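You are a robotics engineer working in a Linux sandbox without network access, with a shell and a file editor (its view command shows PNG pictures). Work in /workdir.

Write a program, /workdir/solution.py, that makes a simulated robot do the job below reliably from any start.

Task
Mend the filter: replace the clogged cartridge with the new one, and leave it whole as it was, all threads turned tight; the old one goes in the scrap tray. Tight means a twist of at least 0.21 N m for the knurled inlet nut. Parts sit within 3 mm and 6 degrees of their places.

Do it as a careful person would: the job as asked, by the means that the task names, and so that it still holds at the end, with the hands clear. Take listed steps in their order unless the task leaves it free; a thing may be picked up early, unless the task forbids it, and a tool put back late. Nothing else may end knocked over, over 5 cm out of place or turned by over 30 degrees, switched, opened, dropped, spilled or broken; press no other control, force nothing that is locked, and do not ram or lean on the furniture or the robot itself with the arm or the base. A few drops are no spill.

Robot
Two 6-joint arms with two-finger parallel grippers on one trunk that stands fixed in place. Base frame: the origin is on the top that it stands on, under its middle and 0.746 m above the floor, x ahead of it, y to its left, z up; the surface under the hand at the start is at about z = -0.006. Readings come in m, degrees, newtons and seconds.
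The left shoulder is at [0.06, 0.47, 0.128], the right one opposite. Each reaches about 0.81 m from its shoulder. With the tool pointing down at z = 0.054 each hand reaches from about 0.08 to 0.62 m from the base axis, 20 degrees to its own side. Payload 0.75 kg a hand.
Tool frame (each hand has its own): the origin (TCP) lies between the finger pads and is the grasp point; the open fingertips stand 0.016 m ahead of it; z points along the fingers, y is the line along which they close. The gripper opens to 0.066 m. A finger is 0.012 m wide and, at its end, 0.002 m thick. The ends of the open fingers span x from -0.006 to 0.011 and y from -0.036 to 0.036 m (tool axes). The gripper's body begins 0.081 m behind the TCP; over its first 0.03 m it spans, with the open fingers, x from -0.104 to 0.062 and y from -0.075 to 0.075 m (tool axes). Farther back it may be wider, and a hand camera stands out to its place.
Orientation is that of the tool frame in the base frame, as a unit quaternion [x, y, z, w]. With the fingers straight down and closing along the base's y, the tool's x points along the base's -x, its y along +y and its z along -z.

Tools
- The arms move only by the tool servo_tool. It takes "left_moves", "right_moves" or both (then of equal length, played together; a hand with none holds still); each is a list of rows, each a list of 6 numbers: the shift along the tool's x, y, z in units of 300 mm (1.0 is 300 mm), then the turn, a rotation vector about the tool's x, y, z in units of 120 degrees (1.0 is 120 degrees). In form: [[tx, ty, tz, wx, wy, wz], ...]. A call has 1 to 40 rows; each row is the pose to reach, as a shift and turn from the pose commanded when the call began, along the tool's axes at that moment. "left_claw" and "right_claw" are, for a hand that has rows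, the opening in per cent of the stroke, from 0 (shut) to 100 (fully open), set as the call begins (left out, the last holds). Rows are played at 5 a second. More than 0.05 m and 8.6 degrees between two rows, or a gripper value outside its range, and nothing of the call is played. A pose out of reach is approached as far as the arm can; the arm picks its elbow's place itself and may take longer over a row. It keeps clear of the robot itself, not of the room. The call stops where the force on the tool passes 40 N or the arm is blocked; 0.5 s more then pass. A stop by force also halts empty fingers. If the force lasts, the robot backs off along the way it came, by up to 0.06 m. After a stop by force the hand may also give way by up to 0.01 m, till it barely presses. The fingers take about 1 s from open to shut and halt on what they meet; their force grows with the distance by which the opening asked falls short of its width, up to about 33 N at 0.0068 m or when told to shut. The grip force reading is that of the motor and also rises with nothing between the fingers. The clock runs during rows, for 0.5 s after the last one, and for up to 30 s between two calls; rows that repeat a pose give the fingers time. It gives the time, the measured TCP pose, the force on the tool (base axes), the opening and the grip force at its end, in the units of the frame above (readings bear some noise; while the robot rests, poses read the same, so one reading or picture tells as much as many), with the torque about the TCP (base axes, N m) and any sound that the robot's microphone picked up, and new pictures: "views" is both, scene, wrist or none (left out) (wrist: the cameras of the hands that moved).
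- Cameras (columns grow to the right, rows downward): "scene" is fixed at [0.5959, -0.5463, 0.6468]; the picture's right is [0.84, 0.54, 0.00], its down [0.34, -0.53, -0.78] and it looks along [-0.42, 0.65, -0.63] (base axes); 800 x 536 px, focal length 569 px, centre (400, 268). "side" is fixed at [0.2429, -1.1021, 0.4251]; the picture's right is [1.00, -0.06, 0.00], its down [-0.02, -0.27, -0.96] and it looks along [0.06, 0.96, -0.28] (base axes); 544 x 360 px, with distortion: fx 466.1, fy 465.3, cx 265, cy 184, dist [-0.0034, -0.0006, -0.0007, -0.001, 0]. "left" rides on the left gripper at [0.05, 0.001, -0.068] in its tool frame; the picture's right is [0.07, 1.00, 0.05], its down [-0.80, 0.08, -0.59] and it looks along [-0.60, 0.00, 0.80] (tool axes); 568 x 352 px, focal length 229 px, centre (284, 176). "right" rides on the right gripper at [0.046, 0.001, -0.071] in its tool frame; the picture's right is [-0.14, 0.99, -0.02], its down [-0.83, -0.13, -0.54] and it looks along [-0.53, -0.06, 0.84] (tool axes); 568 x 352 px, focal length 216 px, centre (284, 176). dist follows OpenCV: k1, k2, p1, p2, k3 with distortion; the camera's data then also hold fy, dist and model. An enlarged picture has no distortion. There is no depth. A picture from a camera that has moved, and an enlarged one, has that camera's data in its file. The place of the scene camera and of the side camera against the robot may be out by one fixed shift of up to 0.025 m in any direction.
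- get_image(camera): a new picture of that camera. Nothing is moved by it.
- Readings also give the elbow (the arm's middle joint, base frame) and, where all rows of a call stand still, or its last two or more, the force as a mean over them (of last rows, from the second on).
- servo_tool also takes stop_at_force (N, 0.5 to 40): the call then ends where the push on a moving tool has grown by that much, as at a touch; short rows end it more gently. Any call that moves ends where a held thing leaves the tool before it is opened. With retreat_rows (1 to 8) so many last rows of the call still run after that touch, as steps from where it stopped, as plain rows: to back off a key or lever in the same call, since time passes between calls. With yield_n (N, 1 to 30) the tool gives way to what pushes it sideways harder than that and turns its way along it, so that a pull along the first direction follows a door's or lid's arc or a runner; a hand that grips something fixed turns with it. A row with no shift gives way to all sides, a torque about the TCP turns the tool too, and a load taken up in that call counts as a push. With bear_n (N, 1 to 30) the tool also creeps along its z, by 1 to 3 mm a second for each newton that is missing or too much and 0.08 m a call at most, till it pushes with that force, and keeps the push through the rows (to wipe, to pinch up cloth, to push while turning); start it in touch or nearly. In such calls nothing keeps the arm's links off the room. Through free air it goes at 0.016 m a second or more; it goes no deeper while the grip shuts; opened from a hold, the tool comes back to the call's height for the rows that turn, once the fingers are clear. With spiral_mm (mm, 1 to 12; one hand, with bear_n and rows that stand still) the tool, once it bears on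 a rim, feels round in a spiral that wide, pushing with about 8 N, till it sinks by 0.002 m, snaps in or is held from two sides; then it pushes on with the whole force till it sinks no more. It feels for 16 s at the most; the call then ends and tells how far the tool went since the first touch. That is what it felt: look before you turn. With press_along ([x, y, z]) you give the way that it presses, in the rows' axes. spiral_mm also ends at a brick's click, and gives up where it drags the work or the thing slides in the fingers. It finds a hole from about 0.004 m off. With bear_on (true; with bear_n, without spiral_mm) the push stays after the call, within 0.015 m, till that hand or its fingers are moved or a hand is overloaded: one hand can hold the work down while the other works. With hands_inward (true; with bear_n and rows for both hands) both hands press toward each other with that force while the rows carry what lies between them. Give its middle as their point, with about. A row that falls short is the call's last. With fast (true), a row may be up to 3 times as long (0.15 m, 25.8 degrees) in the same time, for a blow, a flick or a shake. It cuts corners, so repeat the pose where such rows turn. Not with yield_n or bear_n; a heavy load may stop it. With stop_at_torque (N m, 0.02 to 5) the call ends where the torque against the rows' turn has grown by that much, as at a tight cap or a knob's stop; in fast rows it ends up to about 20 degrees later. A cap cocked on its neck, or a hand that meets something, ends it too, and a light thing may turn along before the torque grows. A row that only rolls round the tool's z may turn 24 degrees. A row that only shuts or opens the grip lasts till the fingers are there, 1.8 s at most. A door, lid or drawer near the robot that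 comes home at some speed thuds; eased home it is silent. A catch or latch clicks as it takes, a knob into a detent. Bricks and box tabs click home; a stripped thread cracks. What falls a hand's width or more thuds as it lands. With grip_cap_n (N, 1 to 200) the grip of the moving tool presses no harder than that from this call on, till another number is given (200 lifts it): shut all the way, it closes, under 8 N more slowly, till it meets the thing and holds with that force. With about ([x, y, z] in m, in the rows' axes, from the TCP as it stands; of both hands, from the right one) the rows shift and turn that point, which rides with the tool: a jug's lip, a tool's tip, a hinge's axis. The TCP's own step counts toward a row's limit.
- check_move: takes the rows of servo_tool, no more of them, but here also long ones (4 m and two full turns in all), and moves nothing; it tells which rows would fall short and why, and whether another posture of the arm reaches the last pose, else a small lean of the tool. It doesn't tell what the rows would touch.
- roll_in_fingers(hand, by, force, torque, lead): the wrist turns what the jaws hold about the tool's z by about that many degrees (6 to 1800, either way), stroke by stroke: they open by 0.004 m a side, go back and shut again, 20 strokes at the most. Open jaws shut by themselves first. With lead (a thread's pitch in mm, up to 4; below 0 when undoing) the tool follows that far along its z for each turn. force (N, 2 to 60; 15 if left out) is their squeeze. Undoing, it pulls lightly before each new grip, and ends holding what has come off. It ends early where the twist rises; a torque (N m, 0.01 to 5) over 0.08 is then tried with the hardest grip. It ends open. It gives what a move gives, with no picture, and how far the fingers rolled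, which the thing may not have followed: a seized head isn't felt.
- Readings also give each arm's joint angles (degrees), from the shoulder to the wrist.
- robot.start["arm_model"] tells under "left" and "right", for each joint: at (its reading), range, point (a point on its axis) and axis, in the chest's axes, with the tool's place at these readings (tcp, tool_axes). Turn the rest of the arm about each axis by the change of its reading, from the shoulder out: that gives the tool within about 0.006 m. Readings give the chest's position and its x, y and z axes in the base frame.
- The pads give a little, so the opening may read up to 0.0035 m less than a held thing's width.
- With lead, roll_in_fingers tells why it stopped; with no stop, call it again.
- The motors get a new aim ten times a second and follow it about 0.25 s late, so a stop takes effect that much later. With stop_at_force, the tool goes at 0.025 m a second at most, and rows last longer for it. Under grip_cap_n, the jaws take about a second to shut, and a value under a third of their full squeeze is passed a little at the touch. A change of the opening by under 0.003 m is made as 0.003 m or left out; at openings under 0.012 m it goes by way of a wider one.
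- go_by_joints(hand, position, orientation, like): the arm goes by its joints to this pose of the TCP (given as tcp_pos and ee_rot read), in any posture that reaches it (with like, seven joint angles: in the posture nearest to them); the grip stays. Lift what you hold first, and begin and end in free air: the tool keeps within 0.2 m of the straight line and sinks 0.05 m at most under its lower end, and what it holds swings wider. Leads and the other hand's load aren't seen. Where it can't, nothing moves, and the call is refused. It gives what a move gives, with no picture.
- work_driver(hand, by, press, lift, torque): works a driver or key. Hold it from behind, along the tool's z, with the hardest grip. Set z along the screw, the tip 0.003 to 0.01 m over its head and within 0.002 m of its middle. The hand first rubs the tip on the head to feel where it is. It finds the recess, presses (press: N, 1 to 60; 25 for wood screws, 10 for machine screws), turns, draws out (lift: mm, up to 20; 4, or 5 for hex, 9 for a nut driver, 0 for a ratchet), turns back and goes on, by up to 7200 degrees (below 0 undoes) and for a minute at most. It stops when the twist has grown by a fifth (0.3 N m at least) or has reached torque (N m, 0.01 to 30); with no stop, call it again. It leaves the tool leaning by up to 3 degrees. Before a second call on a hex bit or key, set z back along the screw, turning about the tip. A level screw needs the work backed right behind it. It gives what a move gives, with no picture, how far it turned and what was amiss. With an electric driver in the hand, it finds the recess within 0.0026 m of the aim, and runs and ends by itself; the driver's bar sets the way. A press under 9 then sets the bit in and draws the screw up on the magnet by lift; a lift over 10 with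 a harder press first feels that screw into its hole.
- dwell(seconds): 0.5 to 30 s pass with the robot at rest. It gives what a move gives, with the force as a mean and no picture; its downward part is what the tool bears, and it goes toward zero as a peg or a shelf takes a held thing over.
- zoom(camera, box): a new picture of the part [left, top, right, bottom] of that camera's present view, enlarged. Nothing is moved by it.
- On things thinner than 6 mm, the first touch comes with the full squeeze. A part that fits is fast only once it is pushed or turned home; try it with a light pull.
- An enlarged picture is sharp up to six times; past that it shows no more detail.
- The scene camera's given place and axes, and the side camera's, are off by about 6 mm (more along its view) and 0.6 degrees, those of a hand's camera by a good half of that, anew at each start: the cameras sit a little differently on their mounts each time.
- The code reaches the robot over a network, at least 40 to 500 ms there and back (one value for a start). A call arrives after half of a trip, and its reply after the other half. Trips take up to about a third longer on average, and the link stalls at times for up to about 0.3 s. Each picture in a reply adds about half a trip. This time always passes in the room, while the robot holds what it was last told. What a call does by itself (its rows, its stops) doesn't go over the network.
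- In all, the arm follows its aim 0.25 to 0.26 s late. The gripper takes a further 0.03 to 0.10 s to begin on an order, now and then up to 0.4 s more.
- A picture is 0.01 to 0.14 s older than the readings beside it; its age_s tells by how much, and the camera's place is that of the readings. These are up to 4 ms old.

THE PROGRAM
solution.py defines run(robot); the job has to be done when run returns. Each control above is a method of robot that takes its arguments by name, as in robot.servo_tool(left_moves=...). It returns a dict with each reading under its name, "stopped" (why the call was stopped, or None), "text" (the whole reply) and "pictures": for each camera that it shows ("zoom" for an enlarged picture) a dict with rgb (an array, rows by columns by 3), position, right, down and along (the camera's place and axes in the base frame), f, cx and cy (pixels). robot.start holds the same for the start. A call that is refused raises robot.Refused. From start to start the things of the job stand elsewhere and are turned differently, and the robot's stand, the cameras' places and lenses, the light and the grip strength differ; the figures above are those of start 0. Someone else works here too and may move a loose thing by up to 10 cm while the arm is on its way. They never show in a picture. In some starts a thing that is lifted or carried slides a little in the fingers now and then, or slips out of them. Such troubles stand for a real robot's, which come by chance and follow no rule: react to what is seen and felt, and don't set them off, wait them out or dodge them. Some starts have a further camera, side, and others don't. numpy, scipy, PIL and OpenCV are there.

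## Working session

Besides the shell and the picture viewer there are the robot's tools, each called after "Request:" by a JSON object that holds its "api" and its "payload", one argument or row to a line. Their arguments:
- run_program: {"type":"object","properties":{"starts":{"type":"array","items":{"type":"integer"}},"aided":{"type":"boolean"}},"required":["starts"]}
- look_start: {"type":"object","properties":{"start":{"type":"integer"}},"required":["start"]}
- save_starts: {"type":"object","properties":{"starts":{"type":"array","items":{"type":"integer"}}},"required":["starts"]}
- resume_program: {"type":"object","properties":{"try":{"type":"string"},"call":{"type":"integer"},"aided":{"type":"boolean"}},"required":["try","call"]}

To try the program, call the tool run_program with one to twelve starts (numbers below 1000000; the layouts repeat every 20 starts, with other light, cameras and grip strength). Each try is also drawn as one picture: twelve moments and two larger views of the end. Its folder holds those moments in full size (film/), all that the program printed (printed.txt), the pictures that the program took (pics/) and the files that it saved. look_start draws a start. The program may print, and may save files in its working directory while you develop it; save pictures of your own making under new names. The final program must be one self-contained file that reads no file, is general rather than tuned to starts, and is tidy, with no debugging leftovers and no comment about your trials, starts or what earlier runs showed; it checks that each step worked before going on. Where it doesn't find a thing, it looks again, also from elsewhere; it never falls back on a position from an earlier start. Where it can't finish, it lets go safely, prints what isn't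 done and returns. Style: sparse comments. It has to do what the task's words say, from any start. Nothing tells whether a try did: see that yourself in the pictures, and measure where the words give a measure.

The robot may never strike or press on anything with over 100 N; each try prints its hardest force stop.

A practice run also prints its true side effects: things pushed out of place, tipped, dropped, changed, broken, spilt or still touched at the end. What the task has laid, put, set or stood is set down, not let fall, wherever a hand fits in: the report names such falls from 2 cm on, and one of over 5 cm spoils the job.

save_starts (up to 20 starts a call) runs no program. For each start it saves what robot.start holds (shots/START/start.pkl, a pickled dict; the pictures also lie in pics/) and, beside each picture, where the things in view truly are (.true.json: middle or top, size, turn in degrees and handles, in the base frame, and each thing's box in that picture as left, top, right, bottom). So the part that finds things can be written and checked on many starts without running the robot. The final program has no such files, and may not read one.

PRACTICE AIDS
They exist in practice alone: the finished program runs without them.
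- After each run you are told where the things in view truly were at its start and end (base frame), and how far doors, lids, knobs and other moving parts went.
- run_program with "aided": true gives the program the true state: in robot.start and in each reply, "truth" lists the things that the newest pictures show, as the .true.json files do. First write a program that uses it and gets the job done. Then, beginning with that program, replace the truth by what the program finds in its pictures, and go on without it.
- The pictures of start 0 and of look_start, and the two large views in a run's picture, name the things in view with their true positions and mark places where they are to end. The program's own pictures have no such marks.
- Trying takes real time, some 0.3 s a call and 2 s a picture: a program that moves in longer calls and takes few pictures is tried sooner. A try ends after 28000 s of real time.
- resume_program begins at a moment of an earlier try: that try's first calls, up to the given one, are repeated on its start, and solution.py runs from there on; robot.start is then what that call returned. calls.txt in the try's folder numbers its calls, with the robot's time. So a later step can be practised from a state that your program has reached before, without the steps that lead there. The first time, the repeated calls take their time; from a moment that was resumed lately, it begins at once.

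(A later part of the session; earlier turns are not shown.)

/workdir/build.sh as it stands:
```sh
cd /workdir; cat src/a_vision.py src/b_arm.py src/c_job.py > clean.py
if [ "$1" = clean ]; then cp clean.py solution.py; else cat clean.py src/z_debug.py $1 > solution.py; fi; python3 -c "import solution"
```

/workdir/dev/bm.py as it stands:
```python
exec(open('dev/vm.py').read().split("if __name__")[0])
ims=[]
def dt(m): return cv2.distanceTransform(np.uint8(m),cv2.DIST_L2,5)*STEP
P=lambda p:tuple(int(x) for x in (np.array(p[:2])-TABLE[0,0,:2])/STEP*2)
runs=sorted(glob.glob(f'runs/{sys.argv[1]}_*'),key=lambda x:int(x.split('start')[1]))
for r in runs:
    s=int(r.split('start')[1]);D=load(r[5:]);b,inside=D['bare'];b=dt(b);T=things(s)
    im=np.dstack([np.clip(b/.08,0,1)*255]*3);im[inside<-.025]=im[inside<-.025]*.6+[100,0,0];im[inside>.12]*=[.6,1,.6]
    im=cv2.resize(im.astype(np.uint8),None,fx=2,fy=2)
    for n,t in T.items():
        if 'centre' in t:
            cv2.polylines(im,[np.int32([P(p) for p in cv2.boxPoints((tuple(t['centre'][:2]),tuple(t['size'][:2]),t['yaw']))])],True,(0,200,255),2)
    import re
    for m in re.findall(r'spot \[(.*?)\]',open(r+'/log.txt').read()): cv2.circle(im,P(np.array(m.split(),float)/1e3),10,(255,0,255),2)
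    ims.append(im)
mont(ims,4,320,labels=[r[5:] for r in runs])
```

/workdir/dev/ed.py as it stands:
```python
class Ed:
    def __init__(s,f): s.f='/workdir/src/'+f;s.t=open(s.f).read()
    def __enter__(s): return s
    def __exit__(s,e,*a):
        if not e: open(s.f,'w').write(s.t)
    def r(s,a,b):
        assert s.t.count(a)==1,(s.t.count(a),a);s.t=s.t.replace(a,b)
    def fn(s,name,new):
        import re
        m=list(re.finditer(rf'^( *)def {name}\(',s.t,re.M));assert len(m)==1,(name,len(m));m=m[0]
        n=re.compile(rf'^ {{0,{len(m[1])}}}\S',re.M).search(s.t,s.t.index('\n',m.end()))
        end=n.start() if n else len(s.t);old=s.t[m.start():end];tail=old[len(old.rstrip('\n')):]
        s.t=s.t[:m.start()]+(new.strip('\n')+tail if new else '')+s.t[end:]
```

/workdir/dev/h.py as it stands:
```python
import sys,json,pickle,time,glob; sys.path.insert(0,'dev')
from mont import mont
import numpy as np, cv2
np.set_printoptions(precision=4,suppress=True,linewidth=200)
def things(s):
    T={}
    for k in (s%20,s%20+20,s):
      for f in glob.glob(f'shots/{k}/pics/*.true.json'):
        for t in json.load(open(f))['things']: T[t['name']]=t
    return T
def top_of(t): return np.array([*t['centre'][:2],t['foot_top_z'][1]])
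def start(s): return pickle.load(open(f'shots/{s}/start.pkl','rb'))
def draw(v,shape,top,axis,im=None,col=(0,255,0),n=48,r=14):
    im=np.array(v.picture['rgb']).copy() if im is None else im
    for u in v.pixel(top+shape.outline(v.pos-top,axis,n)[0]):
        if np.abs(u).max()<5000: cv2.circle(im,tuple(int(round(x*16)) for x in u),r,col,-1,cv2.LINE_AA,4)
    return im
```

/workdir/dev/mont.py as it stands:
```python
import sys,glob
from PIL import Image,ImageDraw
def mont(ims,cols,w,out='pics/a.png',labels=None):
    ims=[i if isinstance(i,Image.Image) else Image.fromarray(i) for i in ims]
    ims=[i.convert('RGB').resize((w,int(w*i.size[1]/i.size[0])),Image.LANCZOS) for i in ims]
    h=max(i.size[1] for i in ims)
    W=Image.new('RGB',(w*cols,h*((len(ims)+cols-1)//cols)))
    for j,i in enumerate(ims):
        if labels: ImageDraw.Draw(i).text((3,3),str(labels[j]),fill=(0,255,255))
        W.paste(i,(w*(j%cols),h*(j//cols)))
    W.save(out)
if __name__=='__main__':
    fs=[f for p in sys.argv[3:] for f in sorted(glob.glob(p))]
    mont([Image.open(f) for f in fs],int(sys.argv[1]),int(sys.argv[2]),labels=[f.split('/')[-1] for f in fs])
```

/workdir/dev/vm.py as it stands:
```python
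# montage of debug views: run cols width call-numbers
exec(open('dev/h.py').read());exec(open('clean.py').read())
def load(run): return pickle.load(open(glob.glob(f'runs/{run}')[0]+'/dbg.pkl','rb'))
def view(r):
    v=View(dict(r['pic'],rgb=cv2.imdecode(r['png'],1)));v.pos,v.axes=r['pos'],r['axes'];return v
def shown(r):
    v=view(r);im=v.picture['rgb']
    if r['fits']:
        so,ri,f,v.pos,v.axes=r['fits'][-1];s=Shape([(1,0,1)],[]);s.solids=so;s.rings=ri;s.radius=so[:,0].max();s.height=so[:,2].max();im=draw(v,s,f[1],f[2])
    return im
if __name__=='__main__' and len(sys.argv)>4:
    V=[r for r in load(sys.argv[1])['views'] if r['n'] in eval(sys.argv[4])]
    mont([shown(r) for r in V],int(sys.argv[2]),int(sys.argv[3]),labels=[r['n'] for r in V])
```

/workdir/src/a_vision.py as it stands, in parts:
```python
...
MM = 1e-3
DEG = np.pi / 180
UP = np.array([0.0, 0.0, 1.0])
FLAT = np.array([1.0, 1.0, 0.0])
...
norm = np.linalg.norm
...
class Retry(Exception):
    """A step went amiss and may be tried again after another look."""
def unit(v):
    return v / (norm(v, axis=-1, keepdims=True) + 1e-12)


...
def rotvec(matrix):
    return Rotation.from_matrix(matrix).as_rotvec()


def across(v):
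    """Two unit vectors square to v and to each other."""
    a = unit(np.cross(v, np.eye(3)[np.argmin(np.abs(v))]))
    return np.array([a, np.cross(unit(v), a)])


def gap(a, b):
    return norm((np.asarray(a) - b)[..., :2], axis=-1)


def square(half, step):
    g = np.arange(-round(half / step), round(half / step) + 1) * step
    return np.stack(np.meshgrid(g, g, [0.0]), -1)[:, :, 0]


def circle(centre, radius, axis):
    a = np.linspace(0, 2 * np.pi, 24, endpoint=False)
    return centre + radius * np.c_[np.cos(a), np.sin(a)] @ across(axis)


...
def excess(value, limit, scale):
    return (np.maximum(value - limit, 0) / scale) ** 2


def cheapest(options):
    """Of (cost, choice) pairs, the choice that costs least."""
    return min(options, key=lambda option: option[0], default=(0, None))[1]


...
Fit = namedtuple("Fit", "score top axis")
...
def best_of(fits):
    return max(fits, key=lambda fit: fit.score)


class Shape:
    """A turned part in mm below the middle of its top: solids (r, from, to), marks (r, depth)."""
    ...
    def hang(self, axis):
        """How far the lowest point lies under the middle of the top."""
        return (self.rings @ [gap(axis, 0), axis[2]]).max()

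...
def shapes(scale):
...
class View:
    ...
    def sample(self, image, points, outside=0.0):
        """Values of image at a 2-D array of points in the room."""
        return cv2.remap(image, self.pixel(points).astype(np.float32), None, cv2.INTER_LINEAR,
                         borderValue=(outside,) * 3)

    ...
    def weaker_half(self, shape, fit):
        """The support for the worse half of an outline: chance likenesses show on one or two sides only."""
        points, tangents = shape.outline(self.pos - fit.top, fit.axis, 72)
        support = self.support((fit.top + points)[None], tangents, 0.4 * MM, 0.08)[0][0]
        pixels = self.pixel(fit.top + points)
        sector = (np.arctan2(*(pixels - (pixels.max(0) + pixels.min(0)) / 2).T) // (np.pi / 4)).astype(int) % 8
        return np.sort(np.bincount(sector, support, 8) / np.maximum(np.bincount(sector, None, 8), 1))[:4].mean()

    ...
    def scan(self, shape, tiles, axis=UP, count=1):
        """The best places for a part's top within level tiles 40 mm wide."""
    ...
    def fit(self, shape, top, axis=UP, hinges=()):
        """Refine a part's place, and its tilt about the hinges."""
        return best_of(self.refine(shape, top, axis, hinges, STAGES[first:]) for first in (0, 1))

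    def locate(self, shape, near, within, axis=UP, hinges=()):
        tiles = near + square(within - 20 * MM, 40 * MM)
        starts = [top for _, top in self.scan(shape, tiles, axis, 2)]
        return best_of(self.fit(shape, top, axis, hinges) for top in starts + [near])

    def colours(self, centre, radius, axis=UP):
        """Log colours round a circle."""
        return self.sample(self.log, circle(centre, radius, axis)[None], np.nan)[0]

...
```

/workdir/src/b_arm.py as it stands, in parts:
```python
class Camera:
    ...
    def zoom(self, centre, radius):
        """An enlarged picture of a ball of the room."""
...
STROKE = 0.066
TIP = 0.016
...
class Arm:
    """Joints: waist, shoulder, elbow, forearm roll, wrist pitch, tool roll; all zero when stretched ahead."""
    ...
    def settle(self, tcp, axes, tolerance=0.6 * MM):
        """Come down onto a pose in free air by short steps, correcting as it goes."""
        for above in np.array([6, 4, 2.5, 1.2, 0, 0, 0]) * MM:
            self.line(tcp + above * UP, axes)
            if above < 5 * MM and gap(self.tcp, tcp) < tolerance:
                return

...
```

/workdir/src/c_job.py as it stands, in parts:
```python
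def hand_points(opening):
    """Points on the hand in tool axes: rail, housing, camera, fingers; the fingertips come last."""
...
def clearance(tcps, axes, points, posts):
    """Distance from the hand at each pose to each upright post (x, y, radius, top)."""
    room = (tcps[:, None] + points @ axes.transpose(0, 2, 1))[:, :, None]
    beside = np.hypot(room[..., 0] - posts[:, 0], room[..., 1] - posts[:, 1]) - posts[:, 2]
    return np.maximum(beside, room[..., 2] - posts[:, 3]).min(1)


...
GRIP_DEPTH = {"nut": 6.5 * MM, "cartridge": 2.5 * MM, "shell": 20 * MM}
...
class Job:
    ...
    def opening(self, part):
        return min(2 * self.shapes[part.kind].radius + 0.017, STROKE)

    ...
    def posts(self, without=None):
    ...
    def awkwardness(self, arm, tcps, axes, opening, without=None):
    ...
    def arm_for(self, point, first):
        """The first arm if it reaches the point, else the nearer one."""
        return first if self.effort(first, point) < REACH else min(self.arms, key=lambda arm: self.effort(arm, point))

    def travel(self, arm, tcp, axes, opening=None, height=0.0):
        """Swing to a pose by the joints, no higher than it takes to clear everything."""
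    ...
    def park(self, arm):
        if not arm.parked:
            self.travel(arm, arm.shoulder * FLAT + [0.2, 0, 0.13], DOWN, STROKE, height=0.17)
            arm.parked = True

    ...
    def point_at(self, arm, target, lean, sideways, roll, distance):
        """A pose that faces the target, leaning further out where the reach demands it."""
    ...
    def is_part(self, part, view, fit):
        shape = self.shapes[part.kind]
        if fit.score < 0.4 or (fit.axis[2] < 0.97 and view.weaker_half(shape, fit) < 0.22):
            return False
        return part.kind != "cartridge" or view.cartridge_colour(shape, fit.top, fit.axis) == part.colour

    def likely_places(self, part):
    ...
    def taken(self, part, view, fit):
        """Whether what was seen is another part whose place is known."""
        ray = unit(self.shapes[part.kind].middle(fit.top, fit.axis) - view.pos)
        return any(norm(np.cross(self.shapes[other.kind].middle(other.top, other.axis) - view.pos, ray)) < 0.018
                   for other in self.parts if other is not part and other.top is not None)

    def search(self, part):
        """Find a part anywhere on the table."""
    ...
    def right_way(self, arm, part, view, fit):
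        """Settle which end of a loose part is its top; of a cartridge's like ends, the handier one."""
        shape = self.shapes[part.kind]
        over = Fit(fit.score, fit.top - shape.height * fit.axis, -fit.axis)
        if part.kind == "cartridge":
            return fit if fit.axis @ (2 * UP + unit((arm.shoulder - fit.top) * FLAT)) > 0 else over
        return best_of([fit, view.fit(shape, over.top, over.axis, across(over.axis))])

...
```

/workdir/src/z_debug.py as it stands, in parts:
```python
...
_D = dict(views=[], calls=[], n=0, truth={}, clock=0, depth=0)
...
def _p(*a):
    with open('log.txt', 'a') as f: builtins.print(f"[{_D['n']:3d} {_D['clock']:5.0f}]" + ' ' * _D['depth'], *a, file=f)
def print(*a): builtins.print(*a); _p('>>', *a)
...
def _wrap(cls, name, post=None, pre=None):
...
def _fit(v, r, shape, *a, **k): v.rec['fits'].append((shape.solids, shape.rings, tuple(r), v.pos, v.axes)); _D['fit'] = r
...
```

View /workdir/pics/b.png

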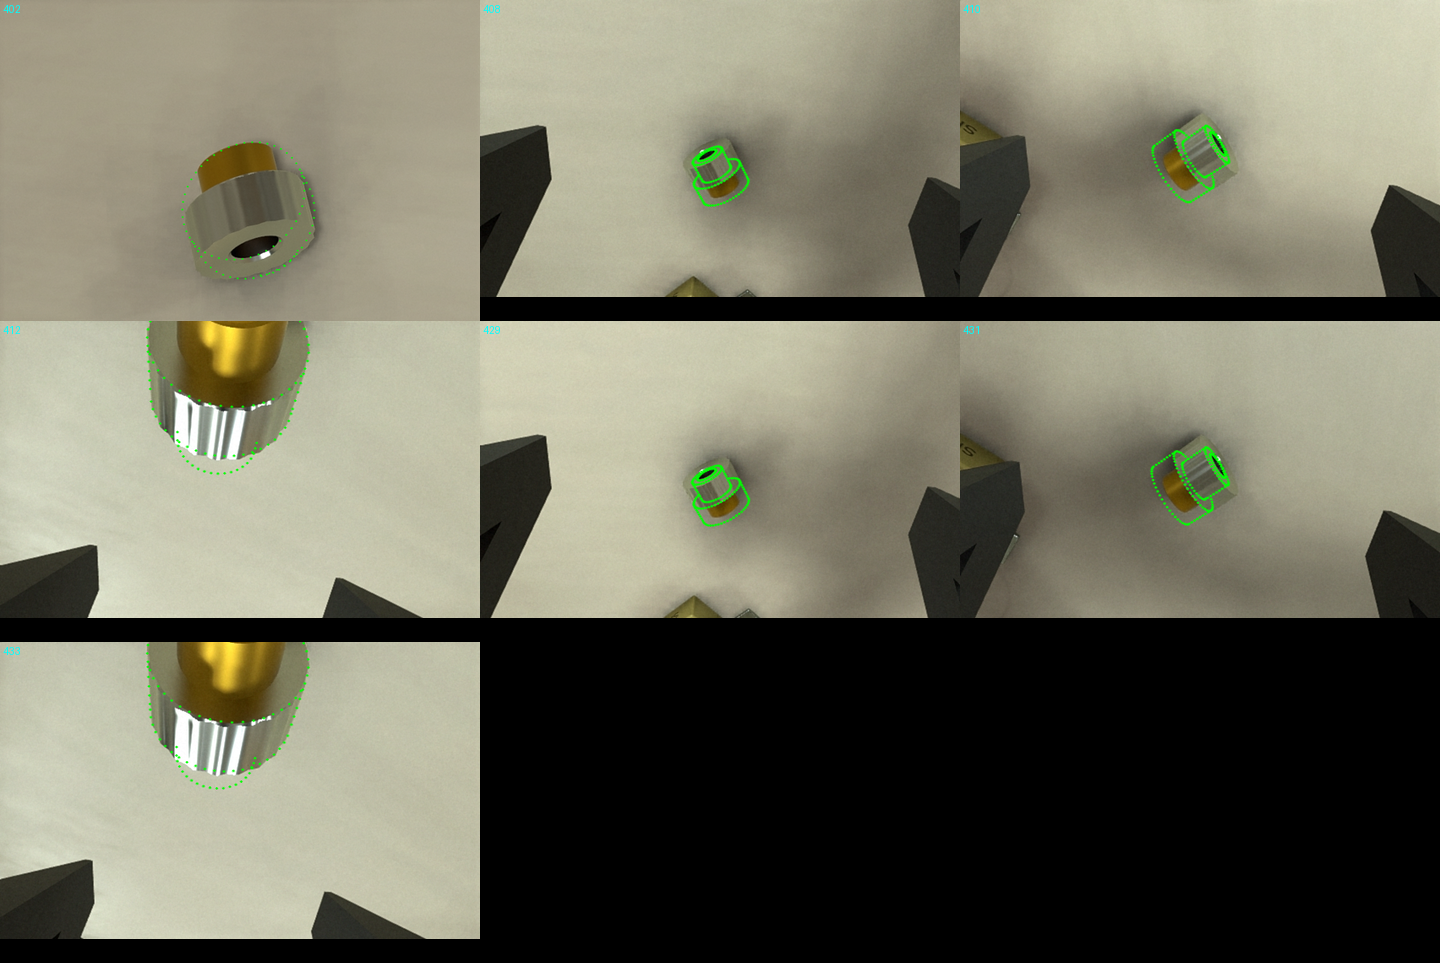

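View /workdir/pics/c.png

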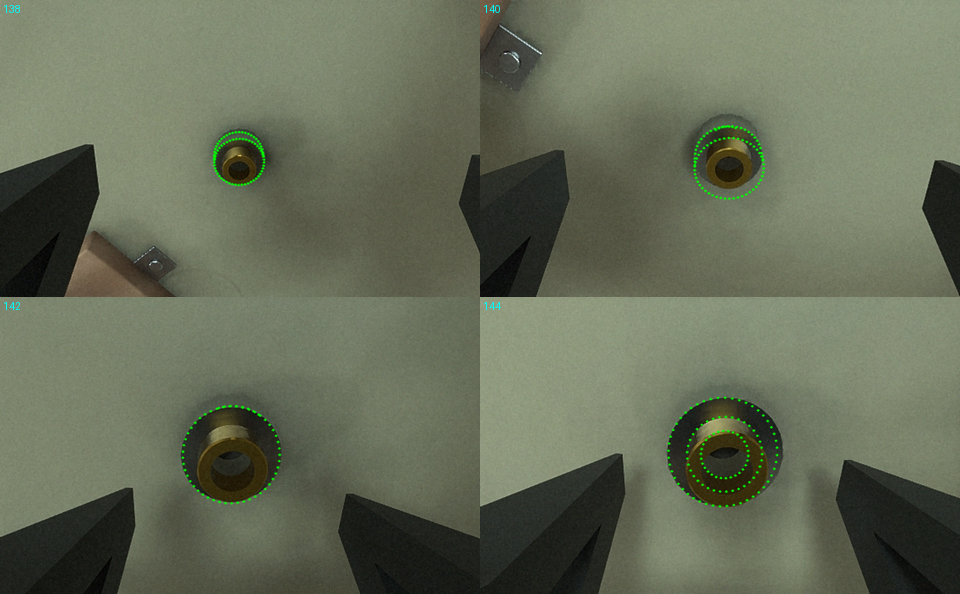

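View /workdir/pics/a.png

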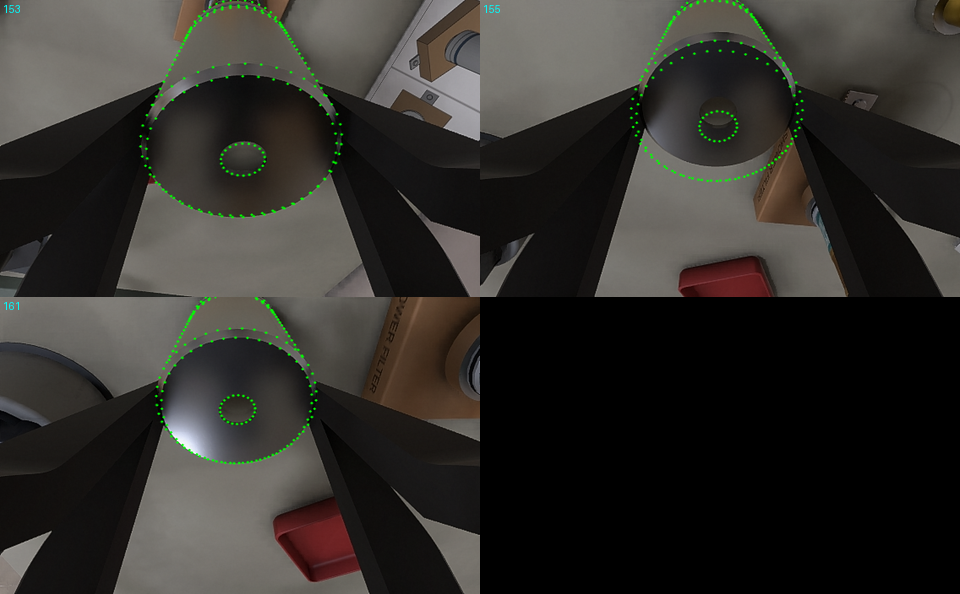

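```bash
cd /workdir && grep -E '^\[(30[0-2]|31[89]|320) ' runs/017_start1/log.txt | grep -v locate | cut -c1-170; grep -E '^\[(111[89]|1120) ' runs/017_start15/log.txt | grep -v locate | cut -c1-170; grep -c CONFIRM runs/017_start1/log.txt runs/017_start15/log.txt; python3 - <<'E'
exec(open('dev/h.py').read())
for s in range(20):
    T=things(s)
    print(s,[(n[:12],t.get('centre'),t.get('yaw')) for n,t in T.items() if 'leaf' in n or 'new' in n or 'tray' in n or 'nut' in n], [n for n in T if not any(k in n for k in ('leaf','cartr','tray','nut','shell'))])
print(things(1))
E
python3 dev/bm.py 017
```

```text
[300   927]     colour new rg 0.07 rb 0.06 lum 0.40
[300   927]    is_part True 0.83 half 0.79 axis [0. 0. 1.]
[300   927]   CONFIRM new cartridge [620.7 255.7  18.3] [ 22.5 186.9 982.1]
[302   932]    is_part False 0.31 half 0.13 axis [-0.   0.1  1. ]
[302   932]   CONFIRM new cartridge [596.9 143.6  16.3] [-75.   15.1 997.1]
[318   961]     colour new rg 0.08 rb 0.07 lum 0.40
[318   961]    is_part True 0.82 half 0.76 axis [0. 0. 1.]
[318   961]   CONFIRM new cartridge [649.5 174.5  19.2] [240.8 -26.6 970.2]
[320   966]    is_part False 0.29 half 0.16 axis [ 0.3 -0.   1. ]
[320   966]   CONFIRM new cartridge [595.5 158.4  18.6] [183.2 -89.  979. ]
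[1118  3476]     is_part True 0.55 half 0.47 axis [ 0.6 -0.3 -0.7]
[1120  3482]     is_part False 0.19 half 0.01 axis [ 0.6 -0.3 -0.7]
runs/017_start1/log.txt:34
runs/017_start15/log.txt:76
0 [('new cartridg', [0.271, 0.016, 0.005], 84.0), ('knurled inle', [0.294, 0.15, 0.126], 91.0), ('leaflet', [0.517, 0.198, 0.135], -71.0), ('scrap tray', [0.4, -0.15, 0.004], -86.0)] ['scrap']
1 [('new cartridg', [0.101, -0.025, 0.006], 69.0), ('knurled inle', [0.254, 0.14, 0.131], -173.0), ('scrap tray', [0.272, -0.014, 0.005], -77.0), ('leaflet', [0.499, 0.146, 0.125], -80.0)] ['scrap']
2 [('new cartridg', [0.206, -0.029, 0.005], -155.0), ('knurled inle', [0.198, 0.158, 0.131], -82.0), ('leaflet', [0.458, 0.111, 0.127], -88.0), ('scrap tray', [0.285, -0.142, 0.003], -87.0)] ['scrap']
3 [('new cartridg', [0.197, -0.007, 0.005], -16.0), ('knurled inle', [0.134, -0.115, 0.127], 79.0), ('scrap tray', [0.144, 0.191, 0.004], 70.0)] ['scrap']
4 [('new cartridg', [0.356, -0.061, 0.004], 28.0), ('knurled inle', [0.268, 0.108, 0.127], -115.0), ('scrap tray', [0.216, -0.042, 0.003], 156.0), ('leaflet', [0.588, 0.027, 0.125], -86.0)] ['scrap']
5 [('new cartridg', [0.34, 0.252, 0.012], 150.0), ('knurled inle', [0.281, 0.135, 0.141], -31.0)] ['scrap']
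6 [('new cartridg', [0.262, 0.133, 0.003], -5.0), ('knurled inle', [0.139, 0.086, 0.128], -95.0), ('leaflet', [0.455, 0.186, 0.116], -82.0), ('scrap tray', [0.204, -0.135, 0.002], -28.0)] ['scrap']
7 [('new cartridg', [0.234, 0.029, 0.007], 160.0), ('knurled inle', [0.277, 0.137, 0.136], -161.0), ('scrap tray', [0.358, -0.105, 0.006], -174.0), ('leaflet', [0.616, 0.074, 0.134], -82.0)] ['scrap']
8 [('new cartridg', [0.284, 0.153, 0.009], -74.0), ('knurled inle', [0.266, 0.068, 0.136], 103.0), ('scrap tray', [0.359, -0.21, 0.006], -87.0), ('leaflet', [0.537, -0.031, 0.138], -76.0)] ['scrap']
9 [('new cartridg', [0.278, 0.036, 0.002], -61.0), ('knurled inle', [0.229, 0.122, 0.13], 118.0), ('scrap tray', [0.307, -0.149, 0.001], -82.0), ('leaflet', [0.565, 0.199, 0.133], -83.0)] ['scrap']
10 [('new cartridg', [0.338, 0.084, 0.005], -134.0), ('knurled inle', [0.224, 0.122, 0.129], -80.0), ('scrap tray', [0.35, -0.14, 0.004], -96.0), ('leaflet', [0.544, 0.068, 0.119], -91.0)] ['scrap']
11 [('new cartridg', [0.165, 0.026, 0.002], 131.0), ('knurled inle', [0.301, 0.073, 0.122], -80.0), ('scrap tray', [0.255, -0.107, 0.001], 23.0), ('leaflet', [0.508, 0.224, 0.117], -71.0)] ['scrap']
12 [('new cartridg', [0.08, -0.072, 0.004], -124.0), ('knurled inle', [0.269, -0.002, 0.127], 104.0), ('scrap tray', [0.317, -0.288, 0.003], -86.0), ('leaflet', [0.539, 0.005, 0.133], -107.0)] ['scrap']
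13 [('new cartridg', [0.325, 0.113, 0.006], -28.0), ('knurled inle', [0.237, 0.172, 0.132], -76.0), ('leaflet', [0.502, 0.212, 0.117], -91.0), ('scrap tray', [0.383, -0.106, 0.005], -75.0)] ['scrap']
14 [('new cartridg', [0.211, -0.107, 0.01], 78.0), ('knurled inle', [0.217, 0.094, 0.132], -62.0), ('leaflet', [0.48, 0.014, 0.133], -112.0), ('scrap tray', [0.228, -0.233, 0.009], -111.0)] ['scrap']
15 [('new cartridg', [0.222, -0.014, 0.01], -44.0), ('knurled inle', [0.34, 0.011, 0.135], -98.0), ('scrap tray', [0.327, -0.22, 0.009], -46.0), ('leaflet', [0.628, -0.121, 0.123], -80.0)] ['scrap']
16 [('new cartridg', [0.342, 0.025, 0.011], 155.0), ('knurled inle', [0.243, 0.009, 0.134], 97.0), ('scrap tray', [0.134, -0.119, 0.01], -54.0), ('leaflet', [0.51, -0.025, 0.124], -90.0)] ['scrap']
17 [('new cartridg', [0.132, -0.121, 0.012], -148.0), ('knurled inle', [0.14, 0.081, 0.137], -92.0), ('leaflet', [0.474, 0.12, 0.13], -94.0), ('scrap tray', [0.239, -0.058, 0.011], 99.0)] ['scrap']
18 [('new cartridg', [0.352, 0.053, 0.011], -94.0), ('knurled inle', [0.264, 0.105, 0.136], 159.0), ('scrap tray', [0.264, -0.116, 0.01], -54.0), ('leaflet', [0.522, 0.25, 0.122], -75.0)] ['scrap']
19 [('new cartridg', [0.09, 0.087, 0.006], 93.0), ('knurled inle', [0.218, 0.052, 0.129], 168.0), ('leaflet', [0.484, 0.085, 0.131], -79.0), ('scrap tray', [0.205, -0.195, 0.005], 98.0)] ['scrap']
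{'new cartridge': {'name': 'new cartridge', 'centre': [0.101, -0.025, 0.006], 'size': [0.043, 0.043, 0.023], 'yaw': 69.0, 'tilt': 0, 'foot_top_z': [-0.006, 0.017]}, 'filter shell': {'name': 'filter shell', 'centre': [0.254, 0.14, 0.075], 'size': [0.054, 0.054, 0.08], 'yaw': -93.0, 'tilt': 0, 'foot_top_z': [0.035, 0.115], 'box': [191, 59, 242, 104]}, 'knurled inlet nut': {'name': 'knurled inlet nut', 'centre': [0.254, 0.14, 0.131], 'size': [0.031, 0.031, 0.026], 'yaw': -173.0, 'tilt': 0, 'foot_top_z': [0.118, 0.144], 'box': [195, 69, 223, 97]}, 'scrap': {'name': 'scrap', 'top': [0.272, -0.014, -0.002], 'size': [0.108, 0.091], 'yaw': -77.0}, 'scrap tray': {'name': 'scrap tray', 'centre': [0.272, -0.014, 0.005], 'size': [0.113, 0.097, 0.021], 'yaw': -77.0, 'tilt': 0, 'foot_top_z': [-0.006, 0.015], 'box': [94, 44, 182, 113]}, 'leaflet': {'name': 'leaflet', 'centre': [0.499, 0.146, 0.125], 'size': [0.415, 0.19, 0.262], 'yaw': -80.0, 'tilt': 0, 'foot_top_z': [-0.006, 0.256], 'box': [79, 146, 358, 327]}}Traceback (most recent call last):
  File "/workdir/dev/bm.py", line 7, in <module>
    s=int(r.split('start')[1]);D=load(r[5:]);b,inside=D['bare'];b=dt(b);T=things(s)
                                             ^^^^^^^^
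TypeError: cannot unpack non-iterable NoneType object
```

View /workdir/pics/a.png

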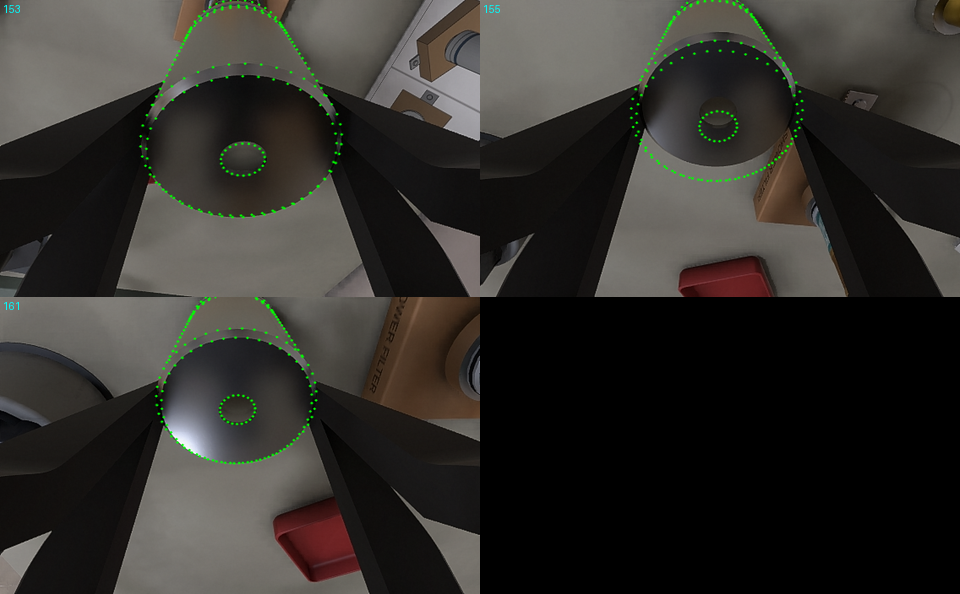

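```bash
cd /workdir && rm -rf src_v2 && cp -r src src_v2 && python3 - <<'E'
import sys; sys.path.insert(0,'dev')
from ed import Ed
with Ed('a_vision.py') as e:
    e.r('''    """A turned part in mm below the middle of its top: solids (r, from, to), marks (r, depth)."""

    def __init__(self, solids, marks, scale=1.0):
        self.solids = np.array(solids, float) * MM * scale
''','''    """A turned part in mm below the middle of its top: solids (r, from, to), marks and metals (r, depth)."""

    def __init__(self, solids, marks, scale=1.0, brass=(), steel=()):
        self.solids = np.array(solids, float) * MM * scale
        self.metals = np.array([*brass, *steel]) * MM * scale, [1] * len(brass) + [-1] * len(steel)
''')
    e.r('''        points, tangents = np.vstack(points), np.vstack(tangents)
        sight = points + np.geomspace(0.5 * MM, 0.12, 28)[:, None, None] * unit(eye - points)
        off_axis, depth = norm(sight[..., :2], axis=-1), -sight[..., 2]
''','''        points, tangents = np.vstack(points), np.vstack(tangents)
        shows = self.shows(points, eye, UP)
        return points[shows] @ frame, tangents[shows] @ frame

    def shows(self, points, eye, axis):
        sight = points + np.geomspace(0.5 * MM, 0.12, 28)[:, None, None] * unit(eye - points)
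        depth = -sight @ axis
        off_axis = np.sqrt(np.abs((sight * sight).sum(-1) - depth ** 2))
''')
    e.r('''            shows &= ~(inside & (off_axis < r - 0.02 * MM)).any(0)
        return points[shows] @ frame, tangents[shows] @ frame
''','''            shows &= ~(inside & (off_axis < r - 0.02 * MM)).any(0)
        return shows
''')
    e.r('''[(6.2, 0)]
''','''[(6.2, 0), (5.8, 26)]
''')
    e.r('''"nut": Shape(*nut, scale),''','''"nut": Shape(*nut, scale, [(8, 0), (9.85, 3), (9.85, 8)], [(15.8, 16), (15.8, 23), (9, 26), (13, 26)]),''')
    e.r('''    def cartridge_colour(self''','''    def metals(self, shape, fit):
        """How well brass and steel show where they should (-1 to 1)."""
        agreement = [0.0]
        for (r, depth), sign in zip(*shape.metals):
            ring = circle(-depth * fit.axis, r, fit.axis)
            red, _, blue = self.sample(self.log, fit.top + ring[None])[0].T
            yellow = np.clip((red - blue - 0.5) / 0.15, -1, 1)
            agreement += list(sign * yellow[shape.shows(ring, self.pos - fit.top, fit.axis)])
        return np.mean(agreement)

    def cartridge_colour(self''')
E
sh build.sh; cat > dev/br.py <<'E'
exec(open('dev/vm.py').read().split("if __name__")[0])
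np.set_printoptions(precision=2)
for run in sorted(glob.glob('runs/01[57]_*')):
    try: D=load(run[5:])
    except: continue
    out=[]
    for r in D['views']:
        if not r['fits'] or r['cam'] in('scene','side'): continue
        so=r['fits'][0][0]
        if len(so)!=2: continue
        t=r['truth'].get('knurled inlet nut')
        if not t or t['tilt']>10: continue
        fs=[f for f in r['fits'] if f[2][2][2]>.95 and gap(f[2][1],t['centre'])<.025]
        if not fs: continue
        f=max(fs,key=lambda f:f[2][0]);v=view(r);v.pos,v.axes=f[3:];sh=shapes(r['scale'])['nut'];fit=Fit(*f[2])
        c=np.median(v.colours(fit.top,.008),0)
        over=v.fit(sh,fit.top-sh.height*fit.axis,-fit.axis,across(fit.axis))
        out.append((c[0]-c[2],fit.score,v.metals(sh,fit),over.score,v.metals(sh,over)))
        if len(out)>5: break
    if out: out=np.array(out);print(run[5:],'min',out.min(0),'max',out.max(0))
E
python3 dev/br.py
```

```text
015_start1 min [ 1.2   0.6   0.76  0.39 -0.06] max [1.26 0.76 0.96 0.61 0.15]
015_start10 min [ 1.55  0.62  0.93  0.43 -0.17] max [2.1  0.78 0.99 0.49 0.1 ]
015_start11 min [ 1.15  0.6   0.75  0.36 -0.08] max [1.23 0.72 0.81 0.64 0.23]
015_start12 min [ 1.66  0.61  0.94  0.39 -0.54] max [ 1.77  0.79  0.98  0.67 -0.04]
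015_start2 min [1.03 0.59 0.71 0.37 0.02] max [1.14 0.76 0.92 0.6  0.33]
015_start3 min [ 1.33  0.62  0.87  0.35 -0.06] max [1.65 0.74 0.97 0.51 0.17]
015_start4 min [ 1.25  0.63  0.79  0.39 -0.14] max [1.4  0.76 0.97 0.51 0.23]
015_start5 min [1.29 0.59 0.75 0.39 0.07] max [1.48 0.74 0.96 0.59 0.28]
015_start6 min [ 1.1   0.61  0.82  0.37 -0.  ] max [1.19 0.69 0.93 0.49 0.2 ]
015_start7 min [ 1.54  0.63  0.88  0.41 -0.26] max [1.72 0.72 0.95 0.52 0.07]
015_start8 min [ 1.11  0.63  0.82  0.38 -0.03] max [1.31 0.72 0.92 0.49 0.31]
015_start9 min [ 1.16  0.64  0.87  0.43 -0.05] max [1.49 0.73 0.98 0.49 0.27]
017_start13 min [ 0.89  0.6   0.77  0.34 -0.02] max [1.08 0.71 0.89 0.61 0.22]
017_start14 min [ 0.84  0.59  0.63  0.43 -0.04] max [1.09 0.73 0.87 0.68 0.24]
017_start15 min [ 1.68  0.64  0.9   0.37 -0.12] max [1.87 0.79 0.98 0.64 0.01]
017_start16 min [1.08 0.58 0.89 0.3  0.05] max [1.32 0.77 0.98 0.46 0.3 ]
017_start18 min [1.07 0.59 0.7  0.39 0.02] max [1.16 0.72 0.91 0.59 0.19]
017_start19 min [ 1.4   0.6   0.91  0.29 -0.33] max [ 1.5   0.76  0.96  0.63 -0.16]
017_start2 min [ 1.07  0.61  0.79  0.41 -0.14] max [1.13 0.74 0.92 0.62 0.22]
017_start5 min [ 1.29  0.61  0.81  0.39 -0.04] max [1.46 0.74 0.96 0.61 0.12]
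017_start6 min [ 1.1   0.59  0.84  0.35 -0.06] max [1.26 0.72 0.95 0.6  0.07]
017_start8 min [1.12 0.63 0.77 0.4  0.01] max [1.31 0.73 0.94 0.5  0.35]
017_start9 min [ 1.21  0.64  0.89  0.4  -0.15] max [1.51 0.71 0.97 0.49 0.24]
```

```bash
cd /workdir && python3 - <<'E'
import sys; sys.path.insert(0,'dev')
from ed import Ed
with Ed('a_vision.py') as e:
    e.r('''    def colours(self''','''    def recognise(self, shape, foot, within, axes):
        """Poses of a part that rests near a place, best first; the first of the axes is the likeliest."""
        tiles = foot + square(within - 20 * MM, 40 * MM)
        likely, *others = ([Fit(*peak, axis) for peak in self.scan(shape, tiles + shape.rest(axis), axis, 2)]
                           for axis in axes)
        starts = likely + self.ranked(shape, chain(*others))[:8]
        return self.ranked(shape, [self.fit(shape, top, axis, across(axis)) for _, top, axis in starts])

    def ranked(self, shape, fits):
        return sorted(fits, key=lambda fit: -fit.score - 0.3 * self.metals(shape, fit))

    def colours(self''')
    e.r('''    def outline(self''','''    def rest(self, axis):
        """From the spot under the part's middle on which it rests to its top."""
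        return self.height / 2 * axis * FLAT + self.hang(axis) * UP

    def outline(self''')
    e.r('from itertools import chain, compress, product','from itertools import chain, product')
with Ed('b_arm.py') as e:
    e.r('''            part.lost = True
''','''            part.top, part.lost = self.tcp, True
''')
with Ed('c_job.py') as e:
    e.r('''        self.bumps = 0
''','''        self.tried = []  # grips taken so far
        self.bumps = 0
''')
    e.fn('vantage','''
    def vantage(self, arm, target, angles, distance, used=()):
        """A pose that faces the target, clear of everything and unlike those used, further back if need be."""
        rated = []
        for choice, back in product(angles, (0, 0.03, 0.06)):
            pose = self.point_at(arm, target, *choice, distance + back)
            if pose and clearance(pose[0][None], pose[1][None], hand_points(STROKE), self.posts()).min() > 0.02:
                alike = sum(excess(-norm(rotvec(axes.T @ pose[1])), -1.3, 0.6) for _, axes in used)
                cost = self.awkwardness(arm, pose[0][None], pose[1][None], STROKE)[0]
                rated.append((cost + alike + 40 * back + 0.02 * abs(choice[1]), pose[:2]))
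        return cheapest(rated)
''')
    e.r('self.vantage(arm, mark + proud, lean + base, sideways, [roll], distance)','self.vantage(arm, mark + proud, [(lean + base, sideways, roll)], distance)')
    e.r('''        found.sort(key=lambda fit: -fit.score)
''','''        found = view.ranked(shape, [fit for fit in found if fit.score > 0.28])
''')
    e.r('''            if not found or found[0].score < 0.28:
                return
            middle = shape.middle(found[0].top, found[0].axis)
            alike = [gap(shape.middle(fit.top, fit.axis), middle) < 0.025 for fit in found]
            close = view.camera.zoom(middle, shape.height / 2 + 0.04)
            fit = best_of(close.locate(shape, top, 0.02, axis, across(axis))
                          for _, top, axis in list(compress(found, alike))[:5])
''','''            if not found:
                return
            _, top, axis = found[0]
            middle = shape.middle(top, axis)
            close = view.camera.zoom(middle, shape.height / 2 + 0.04)
            fit = close.recognise(shape, top - shape.rest(axis), 0.02, [axis, *axes])[0]
''')
    e.r('''            found = list(compress(found, np.logical_not(alike)))
''','''            found = [other for other in found if gap(shape.middle(other.top, other.axis), middle) > 0.025]
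''')
    e.r('''            return False
        return part.kind != "cartridge" or view.cartridge_colour(shape, fit.top, fit.axis) == part.colour
''','''            return False
        if part.kind == "cartridge":
            return view.cartridge_colour(shape, fit.top, fit.axis) == part.colour
        return part is self.shell or view.metals(shape, fit) > 0.4
''')
    e.r('''            if any(self.confirm(part, top, axis) for _, top, axis in self.likely_places(part)):''',
        '''            if any(self.confirm(part, top - self.shapes[part.kind].rest(axis), axis)
                   for _, top, axis in self.likely_places(part)):''')
    e.fn('confirm','''
    def confirm(self, part, foot, axis):
        """Look for a part near a place with a hand's camera, till two looks from different sides agree."""
        shape, arm = self.shapes[part.kind], self.arm_for(foot, self.main)
        used, finds = [], []
        while len(used) < min(len(finds) + 2, 5):
            middle = shape.middle(foot + shape.rest(axis), axis)
            pose = self.vantage(arm, middle, ROUND_ABOUT, (0.14 if finds else 0.21) + shape.height / 2, used)
            if not pose:
                break
            used.append(pose)
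            self.park(self.other(arm))
            self.travel(arm, *pose, STROKE, height=0 if finds else 0.2)
            doubt = 0.03 if finds and arm.calibrated else 0.06
            view = arm.camera.zoom(middle, shape.height / 2 + doubt + 0.02)
            fit = next((fit for fit in view.recognise(shape, foot, doubt, [axis, UP, *TUMBLED])
                        if -0.03 < fit.top[2] - shape.hang(fit.axis) - self.table < 0.06
                        and not self.taken(part, view, fit) and self.is_part(part, view, fit)), None)
            if fit:
                _, top, axis = self.right_way(arm, part, view, fit)
                foot = top - shape.rest(axis)
                if not arm.calibrated:
                    foot[2] = self.table
                for place, way in finds:
                    same = abs(way @ axis) if part.kind == "cartridge" else way @ axis
                    if same > 0.93 and gap(place, foot) < 0.6 * doubt:
                        part.top, part.axis, part.lost = foot + shape.rest(axis), axis, False
                        return True
                finds.append((foot, axis))
        return False
''')
    e.r('''        return best_of([fit, view.fit(shape, over.top, over.axis, across(over.axis))])
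''','''        over = view.fit(shape, over.top, over.axis, across(over.axis))
        return view.ranked(shape, [fit, over._replace(score=over.score - 0.03)])[0]
''')
    e.r('''TUMBLED = [''','''ROUND_ABOUT = list(product([0], (0, -20, 20), range(-135, 136, 45)))
TUMBLED = [''')
    e.r('''                cost += 10 * axes[:, :, 2] @ part.axis
''','''                cost += 10 * axes[:, :, 2] @ part.axis
            for other, place, turn in self.tried:
                if other is part and norm(place - tcp) < 0.015:
                    cost += 3 * (norm(rotvec(axes @ turn.T), axis=1) < 15 * DEG)
''')
    e.r('''slides = square(0.016, 2 * MM).reshape(-1, 3)[:, [0, 2, 1]] @ arm.axes.T''',
        '''slides = (square(0.018, 2 * MM).reshape(-1, 3)[:, [0, 2, 1]] + GRIP_DEPTH[part.kind] / 2 * UP) @ arm.axes.T''')
    e.r('''            self.travel(arm, tcp * FLAT + over * UP, axes, self.opening(part), height=0.17 * arm.parked)''',
        '''            back = axes[:, 2] * (over - tcp[2]) / axes[2, 2]
            self.travel(arm, tcp + back, axes, self.opening(part), height=0.17 * arm.parked)''')
    e.r('''        arm.settle(tcp + (GRIP_DEPTH[part.kind] + TIP + 2 * MM) * UP, axes, 0.8 * MM)
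''','''        self.tried.append((part, tcp, axes))
        part.lost = part not in self.stack
        arm.settle(tcp + (GRIP_DEPTH[part.kind] + TIP + 2 * MM) * UP, axes, 0.8 * MM)
''')
    e.r('''        if part in self.stack:
            self.stack.remove(part)
''','''        part.lost = False
        if part in self.stack:
            self.stack.remove(part)
''')
    e.r('''        self.robot.dwell(seconds=2)
        if gap(arm.tcp, self.foot) < 0.04:
''','''        self.robot.dwell(seconds=2)
        last = self.shapes[part.kind].middle(part.top, part.axis) * FLAT + self.table * UP
        if gap(arm.tcp, self.foot) < 0.04:
''')
    e.r('''        part.lost = True
        self.search(part)
''','''        part.lost = True
        if not self.confirm(part, last, part.axis):
            self.search(part)
''')
with Ed('z_debug.py') as e:
    e.r('''def _col(''','''def _rec(v, r, shape, *a, **k):
    f = r[0]; _fit(v, f, shape); _p(f'recognise {v.camera.name} {f.score:.2f} m {v.metals(shape, f):.2f}', shape.middle(f.top, f.axis) * 1e3, 'axis', f.axis)
_wrap(View, 'recognise', _rec)
def _conf(j, r, part, *a):
    t = [(t['centre'], t['tilt']) for n, t in _D['truth'].items() if str(part) in n and 'centre' in t]
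    _p('confirmed' if r else 'not confirmed', *([j.shapes[part.kind].middle(part.top, part.axis) * 1e3, part.axis] if r else []), 'TRUE', t)
_wrap(Job, 'confirm', _conf)
_wrap(Job, 'right_way', lambda j, r, arm, p, v, f: _fit(v, r, j.shapes[p.kind]))
def _col(''')
    e.r("""half {v.weaker_half(j.shapes[p.kind], f):.2f} axis""","""half {v.weaker_half(j.shapes[p.kind], f):.2f} m {v.metals(j.shapes[p.kind], f):.2f} axis""")
E
sh build.sh; cat > dev/rc.py <<'E'
exec(open('dev/vm.py').read().split("if __name__")[0])
np.set_printoptions(precision=2)
ims=[];lab=[]
for spec in sys.argv[1:]:
    run,kind,name,calls=spec.split(':');D=load(run)
    for r in D['views']:
        if r['n'] not in eval(calls): continue
        t=[t for n,t in r['truth'].items() if name in n]
        v=view(r);sh=shapes(r['scale'])[kind]
        foot=np.r_[t[0]['centre'][:2],t[0]['foot_top_z'][0]] if t else r['fits'][-1][2][1]*FLAT
        t0=time.time();fs=v.recognise(sh,foot+[.01,.005,0],.06,[UP,UP,*TUMBLED])
        print(r['n'],f'{time.time()-t0:.1f}s',t and t[0]['tilt'],[f'{f.score:.2f} h{v.weaker_half(sh,f):.2f} m{v.metals(sh,f):.2f} {f.axis}' for f in fs[:1]+[f for f in fs if f.axis@fs[0].axis<.9][:1]])
        ims.append(draw(v,sh,fs[0].top,fs[0].axis));lab.append(r['n'])
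mont(ims,4,380,labels=lab)
E
python3 dev/rc.py 017_start15:nut:nut:402,408,410,412 017_start14:nut:nut:138,140,142,144; grep -l "RECOVER shell" runs/01[57]*/log.txt
```

```text
402 3.1s 90 ['0.56 h0.43 m0.95 [ 0.91 -0.41 -0.04]', '0.40 h0.11 m0.54 [ 0.84 -0.35  0.4 ]']
408 2.5s 90 ['0.57 h0.45 m0.89 [ 0.91 -0.42 -0.  ]', '0.40 h0.18 m0.74 [ 0.67 -0.51 -0.54]']
410 2.5s 90 ['0.55 h0.40 m0.89 [ 0.92 -0.4   0.  ]', '0.36 h0.22 m0.73 [ 0.8  -0.18 -0.58]']
412 3.0s 90 ['0.29 h0.14 m0.60 [-0.44 -0.78 -0.44]', '0.26 h0.09 m0.63 [ 0.7  -0.55  0.45]']
138 2.6s 0 ['0.72 h0.61 m0.87 [-0.01 -0.01  1.  ]', '0.52 h0.47 m0.81 [-0.37  0.32  0.87]']
140 2.6s 0 ['0.69 h0.57 m0.79 [0.01 0.   1.  ]', '0.49 h0.43 m0.69 [-0.46 -0.2   0.86]']
142 2.8s 0 ['0.73 h0.61 m0.63 [-0.02  0.02  1.  ]', '0.65 h0.56 m0.25 [-0.03  0.04 -1.  ]']
144 2.8s 0 ['0.75 h0.65 m0.55 [-0.04  0.01  1.  ]', '0.62 h0.54 m0.26 [-0.04  0.04 -1.  ]']
runs/017_start5/log.txt
```

View /workdir/pics/a.png

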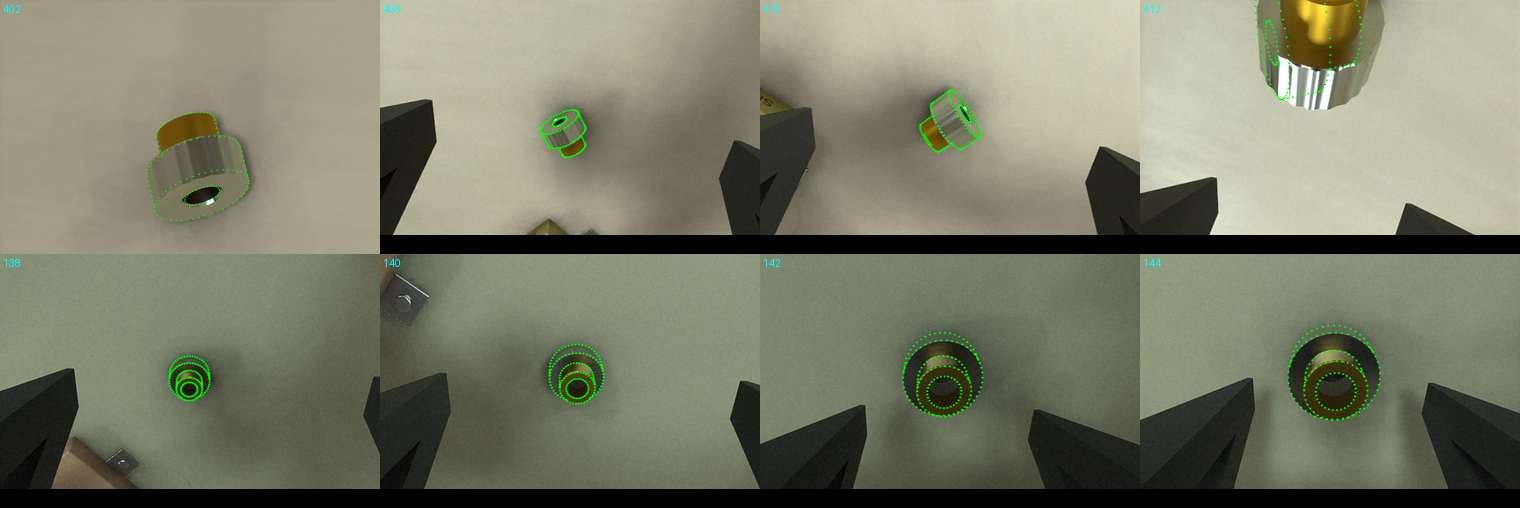

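```bash
cd /workdir && python3 - <<'E'
import sys; sys.path.insert(0,'dev')
from ed import Ed
with Ed('a_vision.py') as e: e.r('(red - blue - 0.5) / 0.15','(red - blue - 0.46) / 0.15')
with Ed('c_job.py') as e: e.r('view.metals(shape, fit) > 0.4','view.metals(shape, fit) > 0.3')
E
cat > dev/drop.py <<'E'
_rng = np.random.default_rng(); _follow = Arm.follow; _drops = {}
def _dropping(arm, path, free=True, **o):
    p = arm.held
    if p and free and len(path) > 6 and _drops.get(p, 0) < 2 and sum(_drops.values()) < 6 and _rng.random() < .55:
        k = int(len(path) * _rng.uniform(.05, .75)) + 1; _drops[p] = _drops.get(p, 0) + 1
        _follow(arm, path[:k], free, **o); arm.held = None; p.lost = True; h = arm.tcp - _D['job'].foot
        _follow(arm, path[k:k + 4], False, claw=STROKE); p.top = arm.tcp
        raise Retry(f'DROP {p} {h * 1e3}')
    return _follow(arm, path, free, **o)
Arm.follow = _dropping
E
sh build.sh dev/drop.py
```

```text
(no output)
```

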